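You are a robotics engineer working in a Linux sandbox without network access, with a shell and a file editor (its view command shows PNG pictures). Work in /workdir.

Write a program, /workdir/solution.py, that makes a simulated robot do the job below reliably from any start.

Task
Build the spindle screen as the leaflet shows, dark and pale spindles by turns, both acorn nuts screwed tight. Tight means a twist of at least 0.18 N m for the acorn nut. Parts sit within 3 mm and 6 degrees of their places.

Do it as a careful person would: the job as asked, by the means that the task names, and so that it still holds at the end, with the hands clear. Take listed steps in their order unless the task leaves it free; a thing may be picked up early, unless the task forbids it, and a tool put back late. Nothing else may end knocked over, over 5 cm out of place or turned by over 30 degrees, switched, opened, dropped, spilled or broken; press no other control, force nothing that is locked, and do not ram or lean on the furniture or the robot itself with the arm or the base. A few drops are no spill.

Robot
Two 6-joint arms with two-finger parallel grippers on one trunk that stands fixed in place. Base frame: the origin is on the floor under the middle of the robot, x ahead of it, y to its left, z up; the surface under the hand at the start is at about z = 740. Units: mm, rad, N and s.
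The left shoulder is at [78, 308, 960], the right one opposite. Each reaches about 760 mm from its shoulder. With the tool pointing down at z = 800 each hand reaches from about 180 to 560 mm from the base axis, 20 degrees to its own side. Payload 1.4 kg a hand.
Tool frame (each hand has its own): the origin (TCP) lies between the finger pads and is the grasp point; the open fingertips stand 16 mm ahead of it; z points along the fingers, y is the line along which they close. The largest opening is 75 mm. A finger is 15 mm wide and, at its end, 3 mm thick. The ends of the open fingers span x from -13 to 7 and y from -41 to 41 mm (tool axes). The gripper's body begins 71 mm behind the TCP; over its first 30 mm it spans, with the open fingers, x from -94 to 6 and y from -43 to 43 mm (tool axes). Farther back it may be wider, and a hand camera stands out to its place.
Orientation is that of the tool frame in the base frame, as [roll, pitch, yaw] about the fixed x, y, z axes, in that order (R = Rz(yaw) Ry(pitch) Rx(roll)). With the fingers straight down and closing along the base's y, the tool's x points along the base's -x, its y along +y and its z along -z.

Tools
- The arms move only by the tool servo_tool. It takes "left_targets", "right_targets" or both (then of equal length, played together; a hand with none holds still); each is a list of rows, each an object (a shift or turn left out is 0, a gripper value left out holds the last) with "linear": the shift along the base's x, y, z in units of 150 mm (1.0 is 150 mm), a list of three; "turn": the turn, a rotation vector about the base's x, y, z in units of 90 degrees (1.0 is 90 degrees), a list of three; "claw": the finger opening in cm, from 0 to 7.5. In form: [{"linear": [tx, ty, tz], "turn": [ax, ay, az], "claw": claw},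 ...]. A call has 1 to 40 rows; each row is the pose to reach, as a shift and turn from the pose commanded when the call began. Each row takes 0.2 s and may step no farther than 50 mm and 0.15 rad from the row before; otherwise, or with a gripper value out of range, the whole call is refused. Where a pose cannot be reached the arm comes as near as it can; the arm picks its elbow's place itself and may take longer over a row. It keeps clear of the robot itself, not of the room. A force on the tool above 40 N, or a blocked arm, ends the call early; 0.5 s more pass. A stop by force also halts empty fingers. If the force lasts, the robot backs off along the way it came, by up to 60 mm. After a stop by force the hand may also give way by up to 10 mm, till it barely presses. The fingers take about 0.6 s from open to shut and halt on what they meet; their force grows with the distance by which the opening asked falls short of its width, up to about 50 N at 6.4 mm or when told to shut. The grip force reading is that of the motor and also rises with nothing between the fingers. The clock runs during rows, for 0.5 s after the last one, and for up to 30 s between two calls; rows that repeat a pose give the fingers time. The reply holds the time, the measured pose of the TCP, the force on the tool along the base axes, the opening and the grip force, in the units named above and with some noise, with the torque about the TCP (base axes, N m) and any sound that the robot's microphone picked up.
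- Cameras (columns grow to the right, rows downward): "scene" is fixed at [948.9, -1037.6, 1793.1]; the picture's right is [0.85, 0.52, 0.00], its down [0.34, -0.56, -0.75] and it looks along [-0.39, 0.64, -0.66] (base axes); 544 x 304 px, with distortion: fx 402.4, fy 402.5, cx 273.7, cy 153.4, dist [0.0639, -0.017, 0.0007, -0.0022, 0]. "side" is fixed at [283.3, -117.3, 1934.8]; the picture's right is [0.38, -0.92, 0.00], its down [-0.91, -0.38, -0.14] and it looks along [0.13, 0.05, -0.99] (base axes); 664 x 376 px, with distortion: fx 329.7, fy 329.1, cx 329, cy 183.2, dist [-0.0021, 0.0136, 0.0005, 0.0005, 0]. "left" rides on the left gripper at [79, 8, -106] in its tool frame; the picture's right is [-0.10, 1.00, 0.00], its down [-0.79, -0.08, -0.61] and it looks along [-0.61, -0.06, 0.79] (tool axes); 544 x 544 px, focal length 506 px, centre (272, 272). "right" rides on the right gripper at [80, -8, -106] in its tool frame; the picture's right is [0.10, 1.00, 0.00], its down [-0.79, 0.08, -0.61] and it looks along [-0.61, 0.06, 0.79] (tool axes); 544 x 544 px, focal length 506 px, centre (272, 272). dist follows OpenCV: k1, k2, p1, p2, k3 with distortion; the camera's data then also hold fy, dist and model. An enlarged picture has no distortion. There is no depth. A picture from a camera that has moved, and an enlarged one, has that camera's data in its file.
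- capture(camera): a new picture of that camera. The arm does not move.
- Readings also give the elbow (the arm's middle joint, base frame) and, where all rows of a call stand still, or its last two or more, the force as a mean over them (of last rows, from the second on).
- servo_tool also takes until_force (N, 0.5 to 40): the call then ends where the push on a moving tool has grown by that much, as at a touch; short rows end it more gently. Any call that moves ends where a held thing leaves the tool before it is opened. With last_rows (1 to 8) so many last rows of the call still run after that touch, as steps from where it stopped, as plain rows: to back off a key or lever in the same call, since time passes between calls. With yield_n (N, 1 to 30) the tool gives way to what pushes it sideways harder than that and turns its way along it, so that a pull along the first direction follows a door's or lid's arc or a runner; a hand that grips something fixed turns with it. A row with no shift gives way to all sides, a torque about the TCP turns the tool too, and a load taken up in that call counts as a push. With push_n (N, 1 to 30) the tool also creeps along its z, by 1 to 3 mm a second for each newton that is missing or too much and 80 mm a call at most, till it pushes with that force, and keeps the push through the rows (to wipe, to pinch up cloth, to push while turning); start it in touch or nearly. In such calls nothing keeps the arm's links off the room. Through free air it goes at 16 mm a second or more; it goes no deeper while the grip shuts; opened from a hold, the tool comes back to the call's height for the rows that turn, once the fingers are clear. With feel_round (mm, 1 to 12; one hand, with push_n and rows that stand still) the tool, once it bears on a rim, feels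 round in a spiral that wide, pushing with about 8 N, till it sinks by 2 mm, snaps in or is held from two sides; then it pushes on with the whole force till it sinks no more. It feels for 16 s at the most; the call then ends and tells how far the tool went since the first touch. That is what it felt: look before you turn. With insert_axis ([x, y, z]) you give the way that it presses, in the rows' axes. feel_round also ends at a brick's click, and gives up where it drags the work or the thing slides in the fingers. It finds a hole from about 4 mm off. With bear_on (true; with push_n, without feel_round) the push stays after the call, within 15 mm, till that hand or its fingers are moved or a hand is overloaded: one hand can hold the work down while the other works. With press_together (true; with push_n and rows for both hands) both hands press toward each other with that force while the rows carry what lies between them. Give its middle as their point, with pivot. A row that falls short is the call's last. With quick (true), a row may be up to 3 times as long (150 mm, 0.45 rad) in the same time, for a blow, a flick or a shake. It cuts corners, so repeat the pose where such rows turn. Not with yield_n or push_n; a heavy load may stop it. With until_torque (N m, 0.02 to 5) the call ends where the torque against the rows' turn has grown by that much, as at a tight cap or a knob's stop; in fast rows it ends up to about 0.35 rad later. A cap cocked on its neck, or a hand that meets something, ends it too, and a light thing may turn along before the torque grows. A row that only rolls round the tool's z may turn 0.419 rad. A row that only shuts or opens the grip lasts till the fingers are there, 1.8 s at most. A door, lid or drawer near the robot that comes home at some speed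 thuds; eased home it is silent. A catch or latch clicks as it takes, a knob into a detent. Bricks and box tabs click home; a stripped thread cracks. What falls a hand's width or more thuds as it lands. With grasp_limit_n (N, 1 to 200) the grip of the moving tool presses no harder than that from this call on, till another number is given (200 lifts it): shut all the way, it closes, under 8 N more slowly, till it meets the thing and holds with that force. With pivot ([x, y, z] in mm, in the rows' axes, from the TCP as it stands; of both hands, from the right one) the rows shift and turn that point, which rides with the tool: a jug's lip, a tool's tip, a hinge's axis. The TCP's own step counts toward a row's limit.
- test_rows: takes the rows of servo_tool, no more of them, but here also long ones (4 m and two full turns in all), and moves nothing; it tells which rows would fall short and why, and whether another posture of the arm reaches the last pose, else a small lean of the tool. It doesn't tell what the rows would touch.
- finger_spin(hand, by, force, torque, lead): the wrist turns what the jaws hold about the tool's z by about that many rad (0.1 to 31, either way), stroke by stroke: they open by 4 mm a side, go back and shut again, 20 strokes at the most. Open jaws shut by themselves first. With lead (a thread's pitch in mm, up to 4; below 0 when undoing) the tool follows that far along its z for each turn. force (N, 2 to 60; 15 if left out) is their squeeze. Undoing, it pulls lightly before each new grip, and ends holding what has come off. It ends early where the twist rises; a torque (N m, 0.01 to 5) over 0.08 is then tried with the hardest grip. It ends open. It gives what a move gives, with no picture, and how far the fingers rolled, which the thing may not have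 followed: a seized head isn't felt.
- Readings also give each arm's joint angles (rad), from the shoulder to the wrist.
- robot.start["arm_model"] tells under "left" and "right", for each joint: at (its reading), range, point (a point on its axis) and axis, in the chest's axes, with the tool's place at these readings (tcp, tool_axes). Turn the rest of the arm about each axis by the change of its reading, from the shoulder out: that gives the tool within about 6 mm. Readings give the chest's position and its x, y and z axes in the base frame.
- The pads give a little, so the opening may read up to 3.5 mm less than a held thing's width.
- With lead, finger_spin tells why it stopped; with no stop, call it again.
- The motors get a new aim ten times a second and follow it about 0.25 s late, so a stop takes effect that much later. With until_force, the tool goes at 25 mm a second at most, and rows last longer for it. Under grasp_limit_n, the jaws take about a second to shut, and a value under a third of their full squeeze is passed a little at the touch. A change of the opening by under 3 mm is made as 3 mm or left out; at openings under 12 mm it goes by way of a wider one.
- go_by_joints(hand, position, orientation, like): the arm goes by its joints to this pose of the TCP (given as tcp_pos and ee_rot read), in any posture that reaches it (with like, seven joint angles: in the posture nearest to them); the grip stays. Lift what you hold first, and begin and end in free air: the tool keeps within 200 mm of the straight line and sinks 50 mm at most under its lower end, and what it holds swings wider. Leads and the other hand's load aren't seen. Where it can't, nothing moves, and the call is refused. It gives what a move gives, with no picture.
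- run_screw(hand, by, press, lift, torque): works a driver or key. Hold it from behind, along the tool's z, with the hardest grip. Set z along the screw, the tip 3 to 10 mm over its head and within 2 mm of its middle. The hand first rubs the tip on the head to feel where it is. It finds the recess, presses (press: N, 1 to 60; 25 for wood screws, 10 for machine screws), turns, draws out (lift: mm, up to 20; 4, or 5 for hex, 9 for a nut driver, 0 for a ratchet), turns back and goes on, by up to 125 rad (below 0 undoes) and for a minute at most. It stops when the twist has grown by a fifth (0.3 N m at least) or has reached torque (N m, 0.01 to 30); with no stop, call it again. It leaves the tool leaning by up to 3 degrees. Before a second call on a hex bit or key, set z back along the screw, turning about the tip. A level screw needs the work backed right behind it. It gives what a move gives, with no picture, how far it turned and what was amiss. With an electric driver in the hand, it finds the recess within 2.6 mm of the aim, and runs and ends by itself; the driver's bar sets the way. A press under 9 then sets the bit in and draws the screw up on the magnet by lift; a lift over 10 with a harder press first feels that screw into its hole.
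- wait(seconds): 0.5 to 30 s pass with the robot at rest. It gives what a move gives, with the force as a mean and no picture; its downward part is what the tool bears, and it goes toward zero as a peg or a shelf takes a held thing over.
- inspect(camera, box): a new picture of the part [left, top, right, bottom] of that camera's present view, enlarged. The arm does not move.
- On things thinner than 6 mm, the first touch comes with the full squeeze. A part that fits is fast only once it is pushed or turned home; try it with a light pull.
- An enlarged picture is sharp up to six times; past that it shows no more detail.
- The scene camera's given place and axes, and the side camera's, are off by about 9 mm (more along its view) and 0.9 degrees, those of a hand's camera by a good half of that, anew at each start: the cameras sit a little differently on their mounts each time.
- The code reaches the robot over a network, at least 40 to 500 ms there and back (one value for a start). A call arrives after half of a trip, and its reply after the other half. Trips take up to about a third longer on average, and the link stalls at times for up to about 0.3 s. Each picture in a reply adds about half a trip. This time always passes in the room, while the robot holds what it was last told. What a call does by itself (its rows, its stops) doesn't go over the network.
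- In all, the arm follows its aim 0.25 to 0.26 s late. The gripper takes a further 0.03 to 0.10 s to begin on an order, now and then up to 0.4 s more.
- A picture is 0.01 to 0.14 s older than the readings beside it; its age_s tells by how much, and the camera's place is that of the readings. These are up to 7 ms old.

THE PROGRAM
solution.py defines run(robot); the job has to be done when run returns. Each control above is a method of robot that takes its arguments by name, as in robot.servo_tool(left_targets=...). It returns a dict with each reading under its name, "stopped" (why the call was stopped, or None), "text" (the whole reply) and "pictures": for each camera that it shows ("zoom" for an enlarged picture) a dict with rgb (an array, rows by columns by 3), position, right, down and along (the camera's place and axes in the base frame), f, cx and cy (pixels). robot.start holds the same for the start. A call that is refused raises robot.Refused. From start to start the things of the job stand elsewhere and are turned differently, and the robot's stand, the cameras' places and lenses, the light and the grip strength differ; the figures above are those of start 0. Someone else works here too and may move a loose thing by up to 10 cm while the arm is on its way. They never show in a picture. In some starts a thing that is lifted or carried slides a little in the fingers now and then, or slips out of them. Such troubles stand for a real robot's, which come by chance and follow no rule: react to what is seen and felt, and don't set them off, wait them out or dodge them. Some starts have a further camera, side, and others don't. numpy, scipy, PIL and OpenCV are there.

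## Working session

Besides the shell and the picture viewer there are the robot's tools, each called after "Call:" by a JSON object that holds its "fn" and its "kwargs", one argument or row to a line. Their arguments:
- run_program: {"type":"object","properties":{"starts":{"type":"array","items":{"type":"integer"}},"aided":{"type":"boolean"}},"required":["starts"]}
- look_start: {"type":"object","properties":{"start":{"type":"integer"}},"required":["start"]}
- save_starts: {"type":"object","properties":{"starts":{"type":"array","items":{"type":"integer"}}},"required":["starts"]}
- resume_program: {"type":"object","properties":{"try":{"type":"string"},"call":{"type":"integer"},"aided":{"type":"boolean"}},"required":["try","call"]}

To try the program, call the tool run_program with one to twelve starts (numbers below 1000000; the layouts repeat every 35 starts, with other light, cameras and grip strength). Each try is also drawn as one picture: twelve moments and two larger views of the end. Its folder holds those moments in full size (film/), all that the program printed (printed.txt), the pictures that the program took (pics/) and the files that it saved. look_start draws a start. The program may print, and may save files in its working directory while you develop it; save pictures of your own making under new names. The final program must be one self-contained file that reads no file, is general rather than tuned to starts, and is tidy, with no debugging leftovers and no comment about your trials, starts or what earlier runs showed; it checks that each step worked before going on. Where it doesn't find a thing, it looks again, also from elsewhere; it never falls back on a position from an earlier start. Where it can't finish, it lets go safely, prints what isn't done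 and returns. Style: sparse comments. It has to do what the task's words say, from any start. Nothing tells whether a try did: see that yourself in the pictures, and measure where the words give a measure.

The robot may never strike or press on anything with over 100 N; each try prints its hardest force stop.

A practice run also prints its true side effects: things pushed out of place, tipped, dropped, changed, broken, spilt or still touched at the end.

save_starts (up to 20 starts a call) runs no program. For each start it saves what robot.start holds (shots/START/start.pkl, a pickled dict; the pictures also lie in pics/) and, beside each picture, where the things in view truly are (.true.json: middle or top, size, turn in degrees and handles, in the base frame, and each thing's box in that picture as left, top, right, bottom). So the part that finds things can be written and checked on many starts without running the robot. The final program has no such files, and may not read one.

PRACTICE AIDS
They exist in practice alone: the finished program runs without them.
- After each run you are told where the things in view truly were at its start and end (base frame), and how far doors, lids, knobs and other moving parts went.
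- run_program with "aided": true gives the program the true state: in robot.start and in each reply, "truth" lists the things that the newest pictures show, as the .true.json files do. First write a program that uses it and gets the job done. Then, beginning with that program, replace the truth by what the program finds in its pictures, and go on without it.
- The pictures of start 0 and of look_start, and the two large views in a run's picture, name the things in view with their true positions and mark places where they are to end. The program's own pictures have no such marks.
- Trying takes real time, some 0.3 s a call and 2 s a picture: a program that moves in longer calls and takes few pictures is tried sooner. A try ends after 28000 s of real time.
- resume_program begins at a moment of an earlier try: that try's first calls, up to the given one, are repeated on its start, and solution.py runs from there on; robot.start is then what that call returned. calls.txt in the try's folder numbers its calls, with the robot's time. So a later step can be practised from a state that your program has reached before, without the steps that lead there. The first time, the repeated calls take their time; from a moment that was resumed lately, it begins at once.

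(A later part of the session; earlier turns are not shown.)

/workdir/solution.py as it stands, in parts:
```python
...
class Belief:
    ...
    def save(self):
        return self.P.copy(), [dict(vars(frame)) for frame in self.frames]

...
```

Call:
{"fn": "run_program", "kwargs": {
  "starts": [1376,1403,1407,1409,1411,1413,1414,1422,1427,1432,1446,1451]
}}

```text
start 1376: the program ran to its end; ended at 1734 s after 853 calls; force stops 0; side effects: none; picture: runs/046_start1376/film.png
truly, at the start (base frame, mm): screen plinth middle [509.0, -22.0, 843.0], turned -92.0 degrees; bobbin spindle middle [488.0, -289.0, 789.0], turned -102.0 degrees; ball spindle middle [387.0, 366.0, 789.0], turned -106.0 degrees; bobbin spindle middle [477.0, -338.0, 789.0], turned -102.0 degrees; ball spindle middle [401.0, 414.0, 789.0], turned -106.0 degrees; ball spindle middle [373.0, 318.0, 789.0], turned -106.0 degrees; bobbin spindle middle [467.0, -387.0, 789.0], turned -102.0 degrees; ball spindle middle [359.0, 270.0, 789.0], turned -106.0 degrees; bobbin spindle middle [456.0, -436.0, 789.0], turned -102.0 degrees; ball spindle middle [447.0, 374.0, 789.0], turned -106.0 degrees; ball spindle middle [433.0, 326.0, 789.0], turned -106.0 degrees; bobbin spindle middle [526.0, -374.0, 789.0], turned -102.0 degrees; ball spindle middle [419.0, 278.0, 789.0], turned -106.0 degrees; bobbin spindle middle [515.0, -423.0, 789.0], turned -102.0 degrees; pierced rail middle [279.0, -60.0, 751.0], turned -78.0 degrees; inlaid rail middle [180.0, -16.0, 751.0], turned 93.0 degrees
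truly, at the end (base frame, mm): screen plinth middle [412.0, -13.0, 843.0], turned -90.0 degrees; bobbin spindle middle [412.0, -13.0, 803.0], turned -29.0 degrees; ball spindle middle [411.0, 29.0, 803.0], turned -164.0 degrees; bobbin spindle middle [412.0, 28.0, 883.0], turned -45.0 degrees; ball spindle middle [412.0, -98.0, 883.0], turned 164.0 degrees; ball spindle middle [411.0, -55.0, 803.0], turned -149.0 degrees; bobbin spindle middle [412.0, -98.0, 803.0], turned -86.0 degrees; ball spindle middle [411.0, -139.0, 803.0], turned -165.0 degrees; bobbin spindle middle [412.0, -56.0, 883.0], turned -59.0 degrees; ball spindle middle [412.0, 70.0, 883.0], turned -122.0 degrees; ball spindle middle [412.0, -14.0, 883.0], turned -179.0 degrees; bobbin spindle middle [411.0, -140.0, 883.0], turned -46.0 degrees; ball spindle middle [412.0, 112.0, 803.0], turned -134.0 degrees; bobbin spindle middle [412.0, 71.0, 803.0], turned -14.0 degrees; pierced rail middle [412.0, -14.0, 843.0], turned -90.0 degrees; inlaid rail middle [411.0, -14.0, 923.0], turned 90.0 degrees
Trouble: the nut is not where it was.
The screen is built and both nuts are tight.

start 1403: the program ran to its end; ended at 1577 s after 825 calls; force stops 0; side effects: none; picture: runs/046_start1403/film.png
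truly, at the start (base frame, mm): screen plinth middle [488.0, 99.0, 843.0], turned -95.0 degrees; bobbin spindle middle [392.0, -252.0, 789.0], turned -51.0 degrees; ball spindle middle [442.0, 487.0, 789.0], turned -73.0 degrees; bobbin spindle middle [424.0, -291.0, 789.0], turned -51.0 degrees; ball spindle middle [427.0, 535.0, 789.0], turned -73.0 degrees; ball spindle middle [456.0, 440.0, 789.0], turned -73.0 degrees; bobbin spindle middle [455.0, -330.0, 789.0], turned -51.0 degrees; ball spindle middle [471.0, 392.0, 789.0], turned -73.0 degrees; bobbin spindle middle [487.0, -369.0, 789.0], turned -51.0 degrees; ball spindle middle [487.0, 528.0, 789.0], turned -73.0 degrees; ball spindle middle [502.0, 480.0, 789.0], turned -73.0 degrees; bobbin spindle middle [482.0, -276.0, 789.0], turned -51.0 degrees; ball spindle middle [516.0, 432.0, 789.0], turned -73.0 degrees; bobbin spindle middle [514.0, -315.0, 789.0], turned -51.0 degrees; pierced rail middle [343.0, 102.0, 751.0], turned -87.0 degrees; inlaid rail middle [265.0, 122.0, 751.0], turned -96.0 degrees
truly, at the end (base frame, mm): screen plinth middle [393.0, 60.0, 843.0], turned -90.0 degrees; bobbin spindle middle [393.0, 60.0, 803.0], turned 16.0 degrees; ball spindle middle [393.0, 144.0, 883.0], turned -106.0 degrees; bobbin spindle middle [393.0, 102.0, 883.0], turned -15.0 degrees; ball spindle middle [393.0, -67.0, 803.0], turned -165.0 degrees; ball spindle middle [393.0, 18.0, 803.0], turned -135.0 degrees; bobbin spindle middle [393.0, 18.0, 883.0], turned 0.0 degrees; ball spindle middle [394.0, 185.0, 803.0], turned -135.0 degrees; bobbin spindle middle [393.0, -67.0, 883.0], turned 0.0 degrees; ball spindle middle [393.0, 59.0, 883.0], turned -105.0 degrees; ball spindle middle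 [393.0, -25.0, 883.0], turned -165.0 degrees; bobbin spindle middle [393.0, 144.0, 803.0], turned 15.0 degrees; ball spindle middle [393.0, 102.0, 803.0], turned -120.0 degrees; bobbin spindle middle [392.0, 186.0, 883.0], turned 15.0 degrees; pierced rail middle [393.0, 59.0, 843.0], turned -90.0 degrees; inlaid rail middle [393.0, 59.0, 923.0], turned -90.0 degrees
The screen is built and both nuts are tight.

start 1407: the program ran to its end; ended at 1522 s after 906 calls; force stops 0; side effects: none; picture: runs/046_start1407/film.png
truly, at the start (base frame, mm): screen plinth middle [533.0, 81.0, 843.0], turned -101.0 degrees; bobbin spindle middle [388.0, -224.0, 789.0], turned -69.0 degrees; ball spindle middle [541.0, 459.0, 789.0], turned -84.0 degrees; bobbin spindle middle [406.0, -271.0, 789.0], turned -69.0 degrees; ball spindle middle [535.0, 509.0, 789.0], turned -84.0 degrees; ball spindle middle [546.0, 409.0, 789.0], turned -84.0 degrees; bobbin spindle middle [425.0, -317.0, 789.0], turned -69.0 degrees; ball spindle middle [552.0, 360.0, 789.0], turned -84.0 degrees; bobbin spindle middle [443.0, -364.0, 789.0], turned -69.0 degrees; ball spindle middle [593.0, 490.0, 789.0], turned -84.0 degrees; ball spindle middle [598.0, 440.0, 789.0], turned -84.0 degrees; bobbin spindle middle [467.0, -274.0, 789.0], turned -69.0 degrees; ball spindle middle [604.0, 390.0, 789.0], turned -84.0 degrees; bobbin spindle middle [485.0, -321.0, 789.0], turned -69.0 degrees; pierced rail middle [375.0, 81.0, 751.0], turned -89.0 degrees; inlaid rail middle [288.0, 84.0, 751.0], turned -92.0 degrees
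truly, at the end (base frame, mm): screen plinth middle [413.0, 58.0, 843.0], turned -88.0 degrees; bobbin spindle middle [411.0, 100.0, 883.0], turned -26.0 degrees; ball spindle middle [408.0, 184.0, 803.0], turned -69.0 degrees; bobbin spindle middle [416.0, -26.0, 803.0], turned -70.0 degrees; ball spindle middle [411.0, 100.0, 803.0], turned -134.0 degrees; ball spindle middle [409.0, 141.0, 883.0], turned -163.0 degrees; bobbin spindle middle [414.0, 16.0, 883.0], turned -13.0 degrees; ball spindle middle [417.0, -68.0, 803.0], turned -133.0 degrees; bobbin spindle middle [417.0, -68.0, 883.0], turned -12.0 degrees; ball spindle middle [414.0, 15.0, 803.0], turned -150.0 degrees; ball spindle middle [412.0, 57.0, 883.0], turned -163.0 degrees; bobbin spindle middle [410.0, 142.0, 803.0], turned 0.0 degrees; ball spindle middle [415.0, -27.0, 883.0], turned -163.0 degrees; bobbin spindle middle [408.0, 184.0, 883.0], turned -17.0 degrees; pierced rail middle [412.0, 57.0, 843.0], turned -88.0 degrees; inlaid rail middle [412.0, 57.0, 923.0], turned -88.0 degrees
The screen is built and both nuts are tight.

start 1409: the program ran to its end; ended at 1502 s after 805 calls; force stops 0; side effects: none; picture: runs/046_start1409/film.png
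truly, at the start (base frame, mm): screen plinth middle [505.0, 3.0, 843.0], turned -99.0 degrees; bobbin spindle middle [522.0, -291.0, 789.0], turned -111.0 degrees; ball spindle middle [463.0, 399.0, 789.0], turned -84.0 degrees; bobbin spindle middle [504.0, -337.0, 789.0], turned -111.0 degrees; ball spindle middle [458.0, 448.0, 789.0], turned -84.0 degrees; ball spindle middle [468.0, 349.0, 789.0], turned -84.0 degrees; bobbin spindle middle [486.0, -384.0, 789.0], turned -111.0 degrees; ball spindle middle [473.0, 299.0, 789.0], turned -84.0 degrees; bobbin spindle middle [469.0, -431.0, 789.0], turned -111.0 degrees; ball spindle middle [515.0, 429.0, 789.0], turned -84.0 degrees; ball spindle middle [520.0, 379.0, 789.0], turned -84.0 degrees; bobbin spindle middle [547.0, -380.0, 789.0], turned -111.0 degrees; ball spindle middle [525.0, 330.0, 789.0], turned -84.0 degrees; bobbin spindle middle [529.0, -427.0, 789.0], turned -111.0 degrees; pierced rail middle [346.0, -85.0, 751.0], turned -86.0 degrees; inlaid rail middle [274.0, 8.0, 751.0], turned -91.0 degrees
truly, at the end (base frame, mm): screen plinth middle [432.0, 14.0, 843.0], turned -91.0 degrees; bobbin spindle middle [432.0, 56.0, 883.0], turned -63.0 degrees; ball spindle middle [434.0, 98.0, 883.0], turned -105.0 degrees; bobbin spindle middle [430.0, -70.0, 803.0], turned -107.0 degrees; ball spindle middle [430.0, -112.0, 803.0], turned -166.0 degrees; ball spindle middle [431.0, -28.0, 803.0], turned -135.0 degrees; bobbin spindle middle [434.0, 140.0, 883.0], turned -64.0 degrees; ball spindle middle [432.0, 13.0, 883.0], turned -165.0 degrees; bobbin spindle middle [433.0, 98.0, 803.0], turned -15.0 degrees; ball spindle middle [432.0, 56.0, 803.0], turned -136.0 degrees; ball spindle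 middle [430.0, -71.0, 883.0], turned -166.0 degrees; bobbin spindle middle [429.0, -113.0, 883.0], turned -61.0 degrees; ball spindle middle [434.0, 140.0, 803.0], turned -121.0 degrees; bobbin spindle middle [431.0, -28.0, 883.0], turned -60.0 degrees; pierced rail middle [432.0, 14.0, 843.0], turned -91.0 degrees; inlaid rail middle [432.0, 14.0, 923.0], turned -91.0 degrees
The screen is built and both nuts are tight.

start 1411: the program ran to its end; ended at 1705 s after 895 calls; force stops 0; side effects: none; picture: runs/046_start1411/film.png
truly, at the start (base frame, mm): screen plinth middle [509.0, -23.0, 843.0], turned -92.0 degrees; bobbin spindle middle [488.0, -289.0, 789.0], turned -102.0 degrees; ball spindle middle [387.0, 366.0, 789.0], turned -106.0 degrees; bobbin spindle middle [477.0, -338.0, 789.0], turned -102.0 degrees; ball spindle middle [402.0, 413.0, 789.0], turned -106.0 degrees; ball spindle middle [373.0, 318.0, 789.0], turned -106.0 degrees; bobbin spindle middle [466.0, -387.0, 789.0], turned -102.0 degrees; ball spindle middle [359.0, 270.0, 789.0], turned -106.0 degrees; bobbin spindle middle [456.0, -436.0, 789.0], turned -102.0 degrees; ball spindle middle [447.0, 374.0, 789.0], turned -106.0 degrees; ball spindle middle [433.0, 326.0, 789.0], turned -106.0 degrees; bobbin spindle middle [526.0, -374.0, 789.0], turned -102.0 degrees; ball spindle middle [419.0, 278.0, 789.0], turned -106.0 degrees; bobbin spindle middle [515.0, -423.0, 789.0], turned -102.0 degrees; pierced rail middle [279.0, -60.0, 751.0], turned -78.0 degrees; inlaid rail middle [180.0, -16.0, 751.0], turned 93.0 degrees
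truly, at the end (base frame, mm): screen plinth middle [415.0, -12.0, 843.0], turned -90.0 degrees; bobbin spindle middle [415.0, -12.0, 803.0], turned -30.0 degrees; ball spindle middle [415.0, -54.0, 803.0], turned -165.0 degrees; bobbin spindle middle [414.0, 30.0, 883.0], turned -43.0 degrees; ball spindle middle [414.0, 30.0, 803.0], turned -151.0 degrees; ball spindle middle [414.0, -138.0, 803.0], turned -164.0 degrees; bobbin spindle middle [415.0, -96.0, 803.0], turned -89.0 degrees; ball spindle middle [415.0, -97.0, 883.0], turned -179.0 degrees; bobbin spindle middle [414.0, -55.0, 883.0], turned -59.0 degrees; ball spindle middle [415.0, 72.0, 883.0], turned -180.0 degrees; ball spindle middle [414.0, -13.0, 883.0], turned -165.0 degrees; bobbin spindle middle [414.0, -138.0, 883.0], turned -46.0 degrees; ball spindle middle [415.0, 114.0, 803.0], turned -134.0 degrees; bobbin spindle middle [415.0, 72.0, 803.0], turned -15.0 degrees; pierced rail middle [415.0, -13.0, 843.0], turned -90.0 degrees; inlaid rail middle [414.0, -12.0, 923.0], turned 90.0 degrees
Trouble: there is no clear way for the right arm.
Trouble: the nut has been moved.
The screen is built and both nuts are tight.

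start 1413: the program ran to its end; ended at 1516 s after 818 calls; force stops 0; side effects: none; picture: runs/046_start1413/film.png
truly, at the start (base frame, mm): screen plinth middle [539.0, -57.0, 843.0], turned -96.0 degrees; bobbin spindle middle [486.0, -357.0, 789.0], turned -84.0 degrees; ball spindle middle [541.0, 364.0, 789.0], turned -99.0 degrees; bobbin spindle middle [492.0, -407.0, 789.0], turned -84.0 degrees; ball spindle middle [549.0, 414.0, 789.0], turned -99.0 degrees; ball spindle middle [533.0, 315.0, 789.0], turned -99.0 degrees; bobbin spindle middle [497.0, -456.0, 789.0], turned -84.0 degrees; ball spindle middle [526.0, 265.0, 789.0], turned -99.0 degrees; bobbin spindle middle [502.0, -506.0, 789.0], turned -84.0 degrees; ball spindle middle [599.0, 380.0, 789.0], turned -99.0 degrees; ball spindle middle [591.0, 331.0, 789.0], turned -99.0 degrees; bobbin spindle middle [549.0, -426.0, 789.0], turned -84.0 degrees; ball spindle middle [584.0, 282.0, 789.0], turned -99.0 degrees; bobbin spindle middle [554.0, -475.0, 789.0], turned -84.0 degrees; pierced rail middle [407.0, -12.0, 751.0], turned -89.0 degrees; inlaid rail middle [282.0, -44.0, 751.0], turned -85.0 degrees
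truly, at the end (base frame, mm): screen plinth middle [423.0, -47.0, 843.0], turned -92.0 degrees; bobbin spindle middle [424.0, -47.0, 803.0], turned 0.0 degrees; ball spindle middle [420.0, -173.0, 803.0], turned -166.0 degrees; bobbin spindle middle [426.0, 37.0, 803.0], turned -1.0 degrees; ball spindle middle [424.0, -47.0, 883.0], turned 178.0 degrees; ball spindle middle [422.0, -130.0, 883.0], turned -106.0 degrees; bobbin spindle middle [427.0, 80.0, 883.0], turned 11.0 degrees; ball spindle middle [427.0, 79.0, 803.0], turned -47.0 degrees; bobbin spindle middle [420.0, -173.0, 883.0], turned -16.0 degrees; ball spindle middle [425.0, -5.0, 803.0], turned -152.0 degrees; ball spindle middle [423.0, -89.0, 803.0], turned -152.0 degrees; bobbin spindle middle [423.0, -89.0, 883.0], turned -45.0 degrees; ball spindle middle [426.0, 37.0, 883.0], turned -92.0 degrees; bobbin spindle middle [425.0, -5.0, 883.0], turned -18.0 degrees; pierced rail middle [424.0, -47.0, 843.0], turned -92.0 degrees; inlaid rail middle [424.0, -47.0, 923.0], turned -92.0 degrees
The screen is built and both nuts are tight.

start 1414: the program ran to its end; ended at 1664 s after 832 calls; force stops 0; side effects: none; picture: runs/046_start1414/film.png
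truly, at the start (base frame, mm): screen plinth middle [508.0, -48.0, 843.0], turned -97.0 degrees; bobbin spindle middle [465.0, -335.0, 789.0], turned -51.0 degrees; ball spindle middle [507.0, 320.0, 789.0], turned -122.0 degrees; bobbin spindle middle [497.0, -374.0, 789.0], turned -51.0 degrees; ball spindle middle [533.0, 363.0, 789.0], turned -122.0 degrees; ball spindle middle [480.0, 278.0, 789.0], turned -122.0 degrees; bobbin spindle middle [529.0, -413.0, 789.0], turned -51.0 degrees; ball spindle middle [454.0, 236.0, 789.0], turned -122.0 degrees; bobbin spindle middle [560.0, -452.0, 789.0], turned -51.0 degrees; ball spindle middle [567.0, 313.0, 789.0], turned -122.0 degrees; ball spindle middle [540.0, 270.0, 789.0], turned -122.0 degrees; bobbin spindle middle [555.0, -359.0, 789.0], turned -51.0 degrees; ball spindle middle [514.0, 228.0, 789.0], turned -122.0 degrees; bobbin spindle middle [587.0, -397.0, 789.0], turned -51.0 degrees; pierced rail middle [386.0, 15.0, 751.0], turned -90.0 degrees; inlaid rail middle [293.0, -93.0, 751.0], turned -76.0 degrees
truly, at the end (base frame, mm): screen plinth middle [397.0, -44.0, 843.0], turned -85.0 degrees; bobbin spindle middle [405.0, -128.0, 803.0], turned -40.0 degrees; ball spindle middle [401.0, -86.0, 803.0], turned -176.0 degrees; bobbin spindle middle [409.0, -170.0, 883.0], turned -9.0 degrees; ball spindle middle [394.0, -2.0, 803.0], turned -175.0 degrees; ball spindle middle [387.0, 82.0, 803.0], turned -160.0 degrees; bobbin spindle middle [394.0, -2.0, 883.0], turned 19.0 degrees; ball spindle middle [408.0, -169.0, 803.0], turned -160.0 degrees; bobbin spindle middle [401.0, -86.0, 883.0], turned 2.0 degrees; ball spindle middle [398.0, -44.0, 883.0], turned 170.0 degrees; ball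 spindle middle [405.0, -128.0, 883.0], turned 168.0 degrees; bobbin spindle middle [390.0, 40.0, 803.0], turned 35.0 degrees; ball spindle middle [390.0, 39.0, 883.0], turned 169.0 degrees; bobbin spindle middle [387.0, 82.0, 883.0], turned 4.0 degrees; pierced rail middle [397.0, -44.0, 843.0], turned -85.0 degrees; inlaid rail middle [398.0, -44.0, 923.0], turned -85.0 degrees
The screen is built and both nuts are tight.

start 1422: the program ran to its end; ended at 1550 s after 869 calls; force stops 0; side effects: none; picture: runs/046_start1422/film.png
truly, at the start (base frame, mm): screen plinth middle [588.0, -119.0, 843.0], turned -105.0 degrees; bobbin spindle middle [471.0, -399.0, 789.0], turned -99.0 degrees; ball spindle middle [565.0, 266.0, 789.0], turned -77.0 degrees; bobbin spindle middle [463.0, -448.0, 789.0], turned -99.0 degrees; ball spindle middle [554.0, 315.0, 789.0], turned -77.0 degrees; ball spindle middle [576.0, 217.0, 789.0], turned -77.0 degrees; bobbin spindle middle [455.0, -497.0, 789.0], turned -99.0 degrees; ball spindle middle [587.0, 168.0, 789.0], turned -77.0 degrees; bobbin spindle middle [448.0, -547.0, 789.0], turned -99.0 degrees; ball spindle middle [613.0, 302.0, 789.0], turned -77.0 degrees; ball spindle middle [624.0, 254.0, 789.0], turned -77.0 degrees; bobbin spindle middle [514.0, -481.0, 789.0], turned -99.0 degrees; ball spindle middle [635.0, 205.0, 789.0], turned -77.0 degrees; bobbin spindle middle [506.0, -531.0, 789.0], turned -99.0 degrees; pierced rail middle [438.0, -80.0, 751.0], turned -91.0 degrees; inlaid rail middle [376.0, -99.0, 751.0], turned 91.0 degrees
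truly, at the end (base frame, mm): screen plinth middle [421.0, -40.0, 843.0], turned -90.0 degrees; bobbin spindle middle [420.0, -166.0, 883.0], turned -45.0 degrees; ball spindle middle [419.0, -166.0, 803.0], turned -136.0 degrees; bobbin spindle middle [421.0, 44.0, 803.0], turned -1.0 degrees; ball spindle middle [420.0, -41.0, 883.0], turned -154.0 degrees; ball spindle middle [421.0, 86.0, 803.0], turned -48.0 degrees; bobbin spindle middle [421.0, -40.0, 803.0], turned -75.0 degrees; ball spindle middle [420.0, -125.0, 883.0], turned -61.0 degrees; bobbin spindle middle [420.0, -82.0, 883.0], turned -29.0 degrees; ball spindle middle [420.0, -82.0, 803.0], turned -122.0 degrees; ball spindle middle [420.0, 2.0, 803.0], turned -121.0 degrees; bobbin spindle middle [420.0, -124.0, 803.0], turned -76.0 degrees; ball spindle middle [421.0, 44.0, 883.0], turned -60.0 degrees; bobbin spindle middle [422.0, 86.0, 883.0], turned -3.0 degrees; pierced rail middle [420.0, -40.0, 843.0], turned -90.0 degrees; inlaid rail middle [420.0, -40.0, 923.0], turned 90.0 degrees
The screen is built and both nuts are tight.

start 1427: the program ran to its end; ended at 2013 s after 889 calls; force stops 0; side effects: none; picture: runs/046_start1427/film.png
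truly, at the start (base frame, mm): screen plinth middle [581.0, 130.0, 843.0], turned 89.0 degrees; bobbin spindle middle [479.0, -216.0, 789.0], turned -71.0 degrees; ball spindle middle [343.0, 474.0, 789.0], turned -82.0 degrees; bobbin spindle middle [496.0, -263.0, 789.0], turned -71.0 degrees; ball spindle middle [337.0, 524.0, 789.0], turned -82.0 degrees; ball spindle middle [350.0, 425.0, 789.0], turned -82.0 degrees; bobbin spindle middle [512.0, -310.0, 789.0], turned -71.0 degrees; ball spindle middle [357.0, 375.0, 789.0], turned -82.0 degrees; bobbin spindle middle [529.0, -358.0, 789.0], turned -71.0 degrees; ball spindle middle [395.0, 506.0, 789.0], turned -82.0 degrees; ball spindle middle [401.0, 457.0, 789.0], turned -82.0 degrees; bobbin spindle middle [556.0, -269.0, 789.0], turned -71.0 degrees; ball spindle middle [408.0, 407.0, 789.0], turned -82.0 degrees; bobbin spindle middle [573.0, -316.0, 789.0], turned -71.0 degrees; pierced rail middle [451.0, 40.0, 751.0], turned -80.0 degrees; inlaid rail middle [322.0, 99.0, 751.0], turned -98.0 degrees
truly, at the end (base frame, mm): screen plinth middle [414.0, 42.0, 843.0], turned 85.0 degrees; bobbin spindle middle [417.0, 83.0, 883.0], turned -38.0 degrees; ball spindle middle [406.0, -42.0, 883.0], turned 158.0 degrees; bobbin spindle middle [406.0, -42.0, 803.0], turned -80.0 degrees; ball spindle middle [425.0, 167.0, 803.0], turned -155.0 degrees; ball spindle middle [403.0, -84.0, 803.0], turned -168.0 degrees; bobbin spindle middle [425.0, 167.0, 883.0], turned -20.0 degrees; ball spindle middle [421.0, 125.0, 883.0], turned -95.0 degrees; bobbin spindle middle [402.0, -84.0, 883.0], turned -20.0 degrees; ball spindle middle [414.0, 41.0, 883.0], turned -125.0 degrees; ball spindle middle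 [410.0, 0.0, 803.0], turned -139.0 degrees; bobbin spindle middle [414.0, 42.0, 803.0], turned -5.0 degrees; ball spindle middle [417.0, 84.0, 803.0], turned -141.0 degrees; bobbin spindle middle [410.0, 0.0, 883.0], turned -37.0 degrees; pierced rail middle [413.0, 42.0, 843.0], turned -95.0 degrees; inlaid rail middle [413.0, 41.0, 923.0], turned -95.0 degrees
Trouble: the pierced rail slipped out of the fingers.
Trouble: the inlaid rail slipped out of the fingers.
The screen is built and both nuts are tight.

start 1432: the program ran to its end; ended at 1720 s after 848 calls; force stops 0; side effects: none; picture: runs/046_start1432/film.png
truly, at the start (base frame, mm): screen plinth middle [462.0, -84.0, 843.0], turned -94.0 degrees; bobbin spindle middle [444.0, -355.0, 789.0], turned -87.0 degrees; ball spindle middle [421.0, 283.0, 789.0], turned -86.0 degrees; bobbin spindle middle [447.0, -405.0, 789.0], turned -87.0 degrees; ball spindle middle [418.0, 333.0, 789.0], turned -86.0 degrees; ball spindle middle [425.0, 234.0, 789.0], turned -86.0 degrees; bobbin spindle middle [450.0, -455.0, 789.0], turned -87.0 degrees; ball spindle middle [428.0, 184.0, 789.0], turned -86.0 degrees; bobbin spindle middle [453.0, -505.0, 789.0], turned -87.0 degrees; ball spindle middle [474.0, 312.0, 789.0], turned -86.0 degrees; ball spindle middle [478.0, 262.0, 789.0], turned -86.0 degrees; bobbin spindle middle [503.0, -427.0, 789.0], turned -87.0 degrees; ball spindle middle [481.0, 213.0, 789.0], turned -86.0 degrees; bobbin spindle middle [506.0, -477.0, 789.0], turned -87.0 degrees; pierced rail middle [352.0, -115.0, 751.0], turned -92.0 degrees; inlaid rail middle [245.0, -158.0, 751.0], turned -93.0 degrees
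truly, at the end (base frame, mm): screen plinth middle [353.0, -88.0, 843.0], turned -90.0 degrees; bobbin spindle middle [353.0, -88.0, 803.0], turned -74.0 degrees; ball spindle middle [353.0, -3.0, 883.0], turned -165.0 degrees; bobbin spindle middle [354.0, -4.0, 803.0], turned -3.0 degrees; ball spindle middle [354.0, -130.0, 803.0], turned -149.0 degrees; ball spindle middle [353.0, -214.0, 803.0], turned -136.0 degrees; bobbin spindle middle [353.0, 38.0, 883.0], turned 13.0 degrees; ball spindle middle [354.0, -172.0, 883.0], turned -121.0 degrees; bobbin spindle middle [353.0, -214.0, 883.0], turned -15.0 degrees; ball spindle middle [354.0, -46.0, 803.0], turned -135.0 degrees; ball spindle middle [353.0, -88.0, 883.0], turned -136.0 degrees; bobbin spindle middle [354.0, -130.0, 883.0], turned -45.0 degrees; ball spindle middle [354.0, 38.0, 803.0], turned -121.0 degrees; bobbin spindle middle [353.0, -45.0, 883.0], turned -17.0 degrees; pierced rail middle [353.0, -88.0, 843.0], turned -90.0 degrees; inlaid rail middle [353.0, -88.0, 923.0], turned -90.0 degrees
The screen is built and both nuts are tight.

start 1446: the program ran to its end; ended at 1753 s after 843 calls; force stops 0; side effects: none; picture: runs/046_start1446/film.png
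truly, at the start (base frame, mm): screen plinth middle [509.0, -22.0, 843.0], turned -92.0 degrees; bobbin spindle middle [488.0, -289.0, 789.0], turned -102.0 degrees; ball spindle middle [387.0, 366.0, 789.0], turned -106.0 degrees; bobbin spindle middle [477.0, -338.0, 789.0], turned -102.0 degrees; ball spindle middle [401.0, 414.0, 789.0], turned -106.0 degrees; ball spindle middle [373.0, 318.0, 789.0], turned -106.0 degrees; bobbin spindle middle [467.0, -387.0, 789.0], turned -102.0 degrees; ball spindle middle [359.0, 270.0, 789.0], turned -106.0 degrees; bobbin spindle middle [456.0, -436.0, 789.0], turned -102.0 degrees; ball spindle middle [447.0, 374.0, 789.0], turned -106.0 degrees; ball spindle middle [433.0, 326.0, 789.0], turned -106.0 degrees; bobbin spindle middle [526.0, -374.0, 789.0], turned -102.0 degrees; ball spindle middle [419.0, 278.0, 789.0], turned -106.0 degrees; bobbin spindle middle [515.0, -423.0, 789.0], turned -102.0 degrees; pierced rail middle [279.0, -60.0, 751.0], turned -78.0 degrees; inlaid rail middle [180.0, -16.0, 751.0], turned 93.0 degrees
truly, at the end (base frame, mm): screen plinth middle [407.0, -12.0, 843.0], turned -91.0 degrees; bobbin spindle middle [407.0, -12.0, 803.0], turned -32.0 degrees; ball spindle middle [407.0, -54.0, 803.0], turned -165.0 degrees; bobbin spindle middle [408.0, 30.0, 883.0], turned -40.0 degrees; ball spindle middle [408.0, 30.0, 803.0], turned -153.0 degrees; ball spindle middle [405.0, -138.0, 803.0], turned -165.0 degrees; bobbin spindle middle [406.0, -96.0, 803.0], turned -90.0 degrees; ball spindle middle [406.0, -97.0, 883.0], turned -179.0 degrees; bobbin spindle middle [407.0, -55.0, 883.0], turned -60.0 degrees; ball spindle middle [408.0, 71.0, 883.0], turned -123.0 degrees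; ball spindle middle [407.0, -13.0, 883.0], turned 180.0 degrees; bobbin spindle middle [405.0, -138.0, 883.0], turned -46.0 degrees; ball spindle middle [408.0, 114.0, 803.0], turned -135.0 degrees; bobbin spindle middle [408.0, 72.0, 803.0], turned -16.0 degrees; pierced rail middle [407.0, -13.0, 843.0], turned -91.0 degrees; inlaid rail middle [406.0, -13.0, 923.0], turned 89.0 degrees
The screen is built and both nuts are tight.

start 1451: the program ran to its end; ended at 1796 s after 918 calls; force stops 0; side effects: none; picture: runs/046_start1451/film.png
truly, at the start (base frame, mm): screen plinth middle [543.0, 7.0, 843.0], turned -172.0 degrees; bobbin spindle middle [457.0, -274.0, 789.0], turned -69.0 degrees; ball spindle middle [375.0, 281.0, 789.0], turned -99.0 degrees; bobbin spindle middle [475.0, -321.0, 789.0], turned -69.0 degrees; ball spindle middle [383.0, 331.0, 789.0], turned -99.0 degrees; ball spindle middle [367.0, 232.0, 789.0], turned -99.0 degrees; bobbin spindle middle [494.0, -367.0, 789.0], turned -69.0 degrees; ball spindle middle [359.0, 182.0, 789.0], turned -99.0 degrees; bobbin spindle middle [512.0, -414.0, 789.0], turned -69.0 degrees; ball spindle middle [433.0, 297.0, 789.0], turned -99.0 degrees; ball spindle middle [425.0, 248.0, 789.0], turned -99.0 degrees; bobbin spindle middle [536.0, -324.0, 789.0], turned -69.0 degrees; ball spindle middle [417.0, 199.0, 789.0], turned -99.0 degrees; bobbin spindle middle [554.0, -371.0, 789.0], turned -69.0 degrees; pierced rail middle [209.0, 161.0, 751.0], turned 90.0 degrees; inlaid rail middle [222.0, -281.0, 751.0], turned -101.0 degrees
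truly, at the end (base frame, mm): screen plinth middle [356.0, -89.0, 843.0], turned -100.0 degrees; bobbin spindle middle [341.0, -172.0, 803.0], turned -28.0 degrees; ball spindle middle [356.0, -90.0, 883.0], turned -176.0 degrees; bobbin spindle middle [364.0, -49.0, 883.0], turned -25.0 degrees; ball spindle middle [334.0, -214.0, 803.0], turned -173.0 degrees; ball spindle middle [364.0, -48.0, 803.0], turned -146.0 degrees; bobbin spindle middle [333.0, -214.0, 883.0], turned -23.0 degrees; ball spindle middle [349.0, -131.0, 803.0], turned -131.0 degrees; bobbin spindle middle [348.0, -131.0, 883.0], turned -23.0 degrees; ball spindle middle [371.0, -7.0, 883.0], turned -115.0 degrees; ball spindle middle [379.0, 35.0, 803.0], turned -131.0 degrees; bobbin spindle middle [371.0, -7.0, 803.0], turned 6.0 degrees; ball spindle middle [341.0, -173.0, 883.0], turned -159.0 degrees; bobbin spindle middle [378.0, 34.0, 883.0], turned 5.0 degrees; pierced rail middle [356.0, -90.0, 843.0], turned 80.0 degrees; inlaid rail middle [355.0, -90.0, 923.0], turned -100.0 degrees
Trouble: the pierced rail is not where it was.
The screen is built and both nuts are tight.
```

```bash
cd /workdir; cmp solution.py dev/clean_046.py && cmp solution.py runs/046_start1451/solution.py && echo "solution.py is the file that ran"
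ls runs/046_start1376/film | tr '\n' ' '; echo; ls runs/046_start1376/pics | sort -n | tail -10 | tr '\n' ' '
python - <<'EOF'
import glob
from PIL import Image, ImageDraw
runs=sorted(glob.glob('/workdir/runs/046_start*'))
M=Image.new('RGB',(4*440,3*440))
N=Image.new('RGB',(3*640,4*360))
for k,r in enumerate(runs):
    pics=sorted(glob.glob(r+'/pics/*.png'),key=lambda f:int(f.split('/')[-1].split('_')[0]))
    im=Image.open(pics[-2]).convert('RGB').resize((440,440)); ImageDraw.Draw(im).text((5,5),r[-4:],fill=(255,255,0)); M.paste(im,(k%4*440,k//4*440))
    f=Image.open(r+'/film.png').convert('RGB').crop((960,400,1280,600)).resize((640,400),Image.LANCZOS).crop((0,20,640,380)); ImageDraw.Draw(f).text((560,5),r[-4:],fill=(255,255,0)); N.paste(f,(k%3*640,k//3*360))
M.save('/tmp/end_046.png'); N.save('/tmp/scene_046.png')
EOF
```

```text
solution.py is the file that ran
00_0s.png 01_60s.png 02_102s.png 03_166s.png 04_266s.png 05_421s.png 06_585s.png 07_805s.png 08_993s.png 09_1230s.png 10_1438s.png 11_1734s.png 
889_left.json 889_left.png 906_left.json 906_left.png 908_left.json 908_left.png 911_right.json 911_right.png 913_right.json 913_right.png 
```

View /tmp/end_046.png

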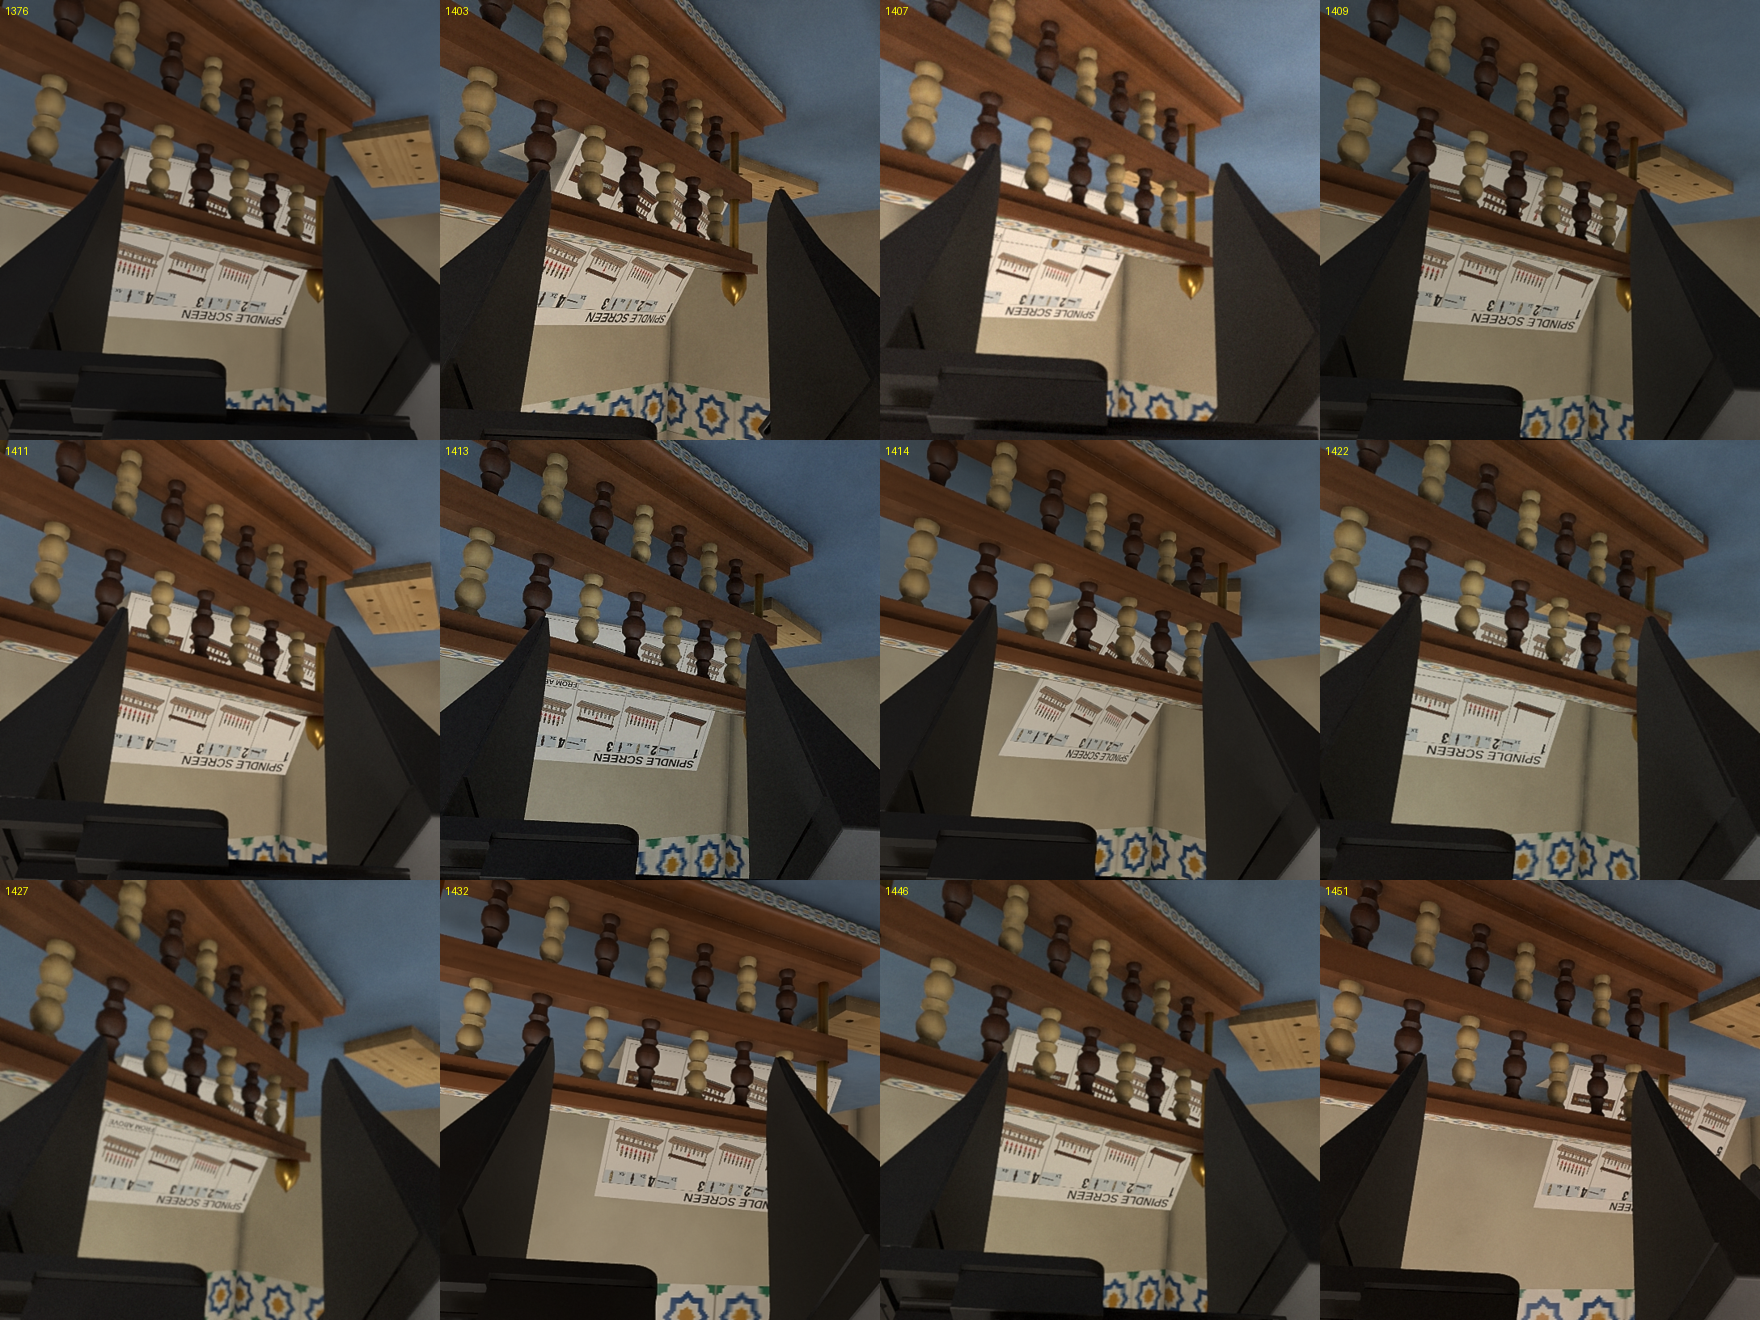

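View /tmp/scene_046.png

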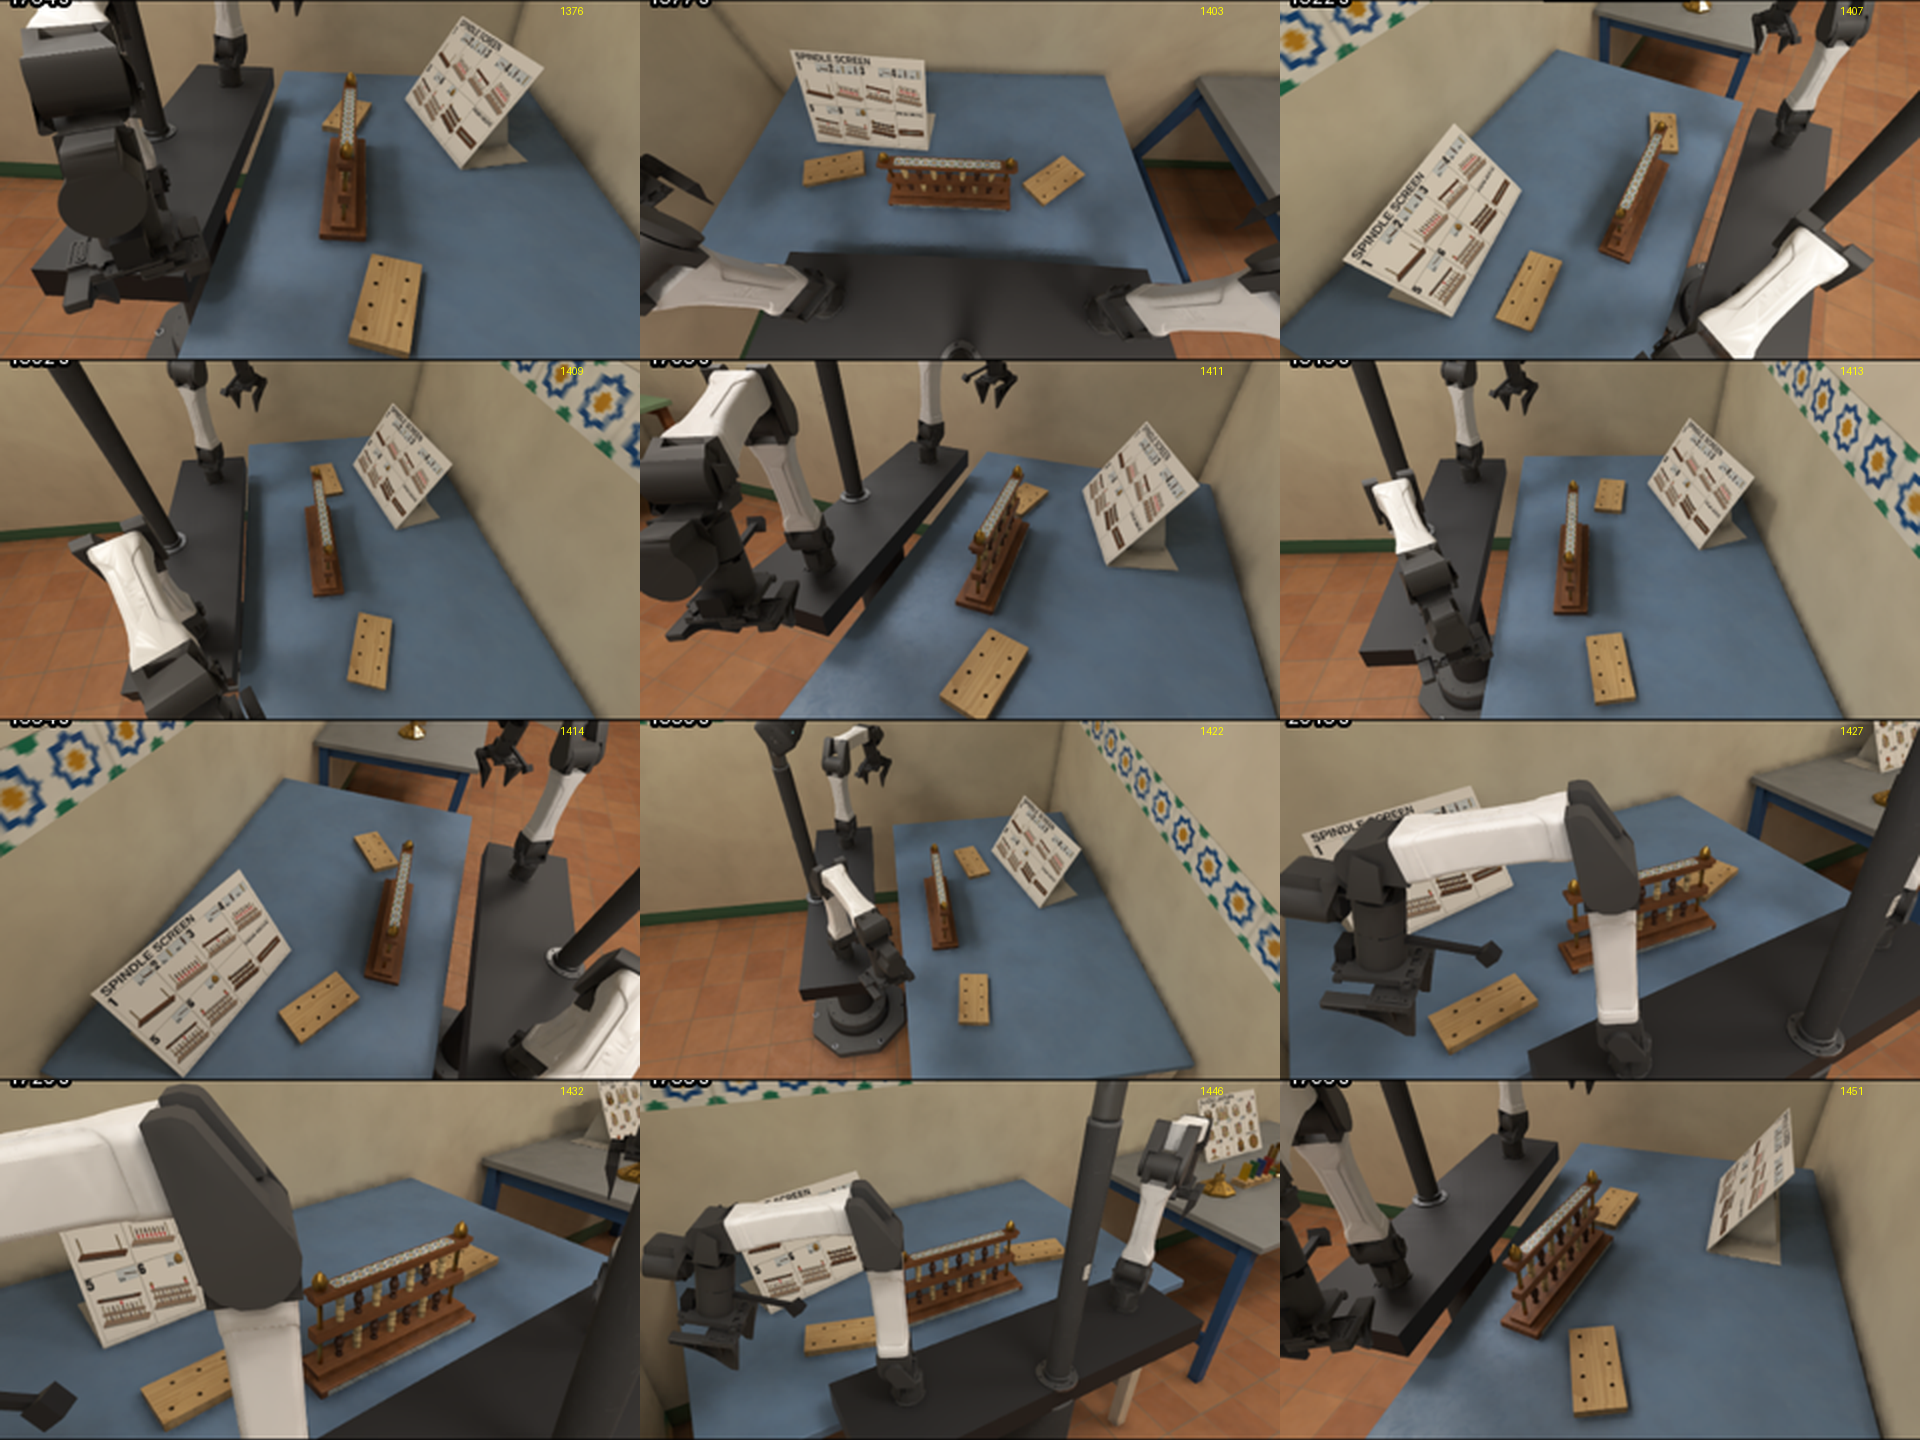

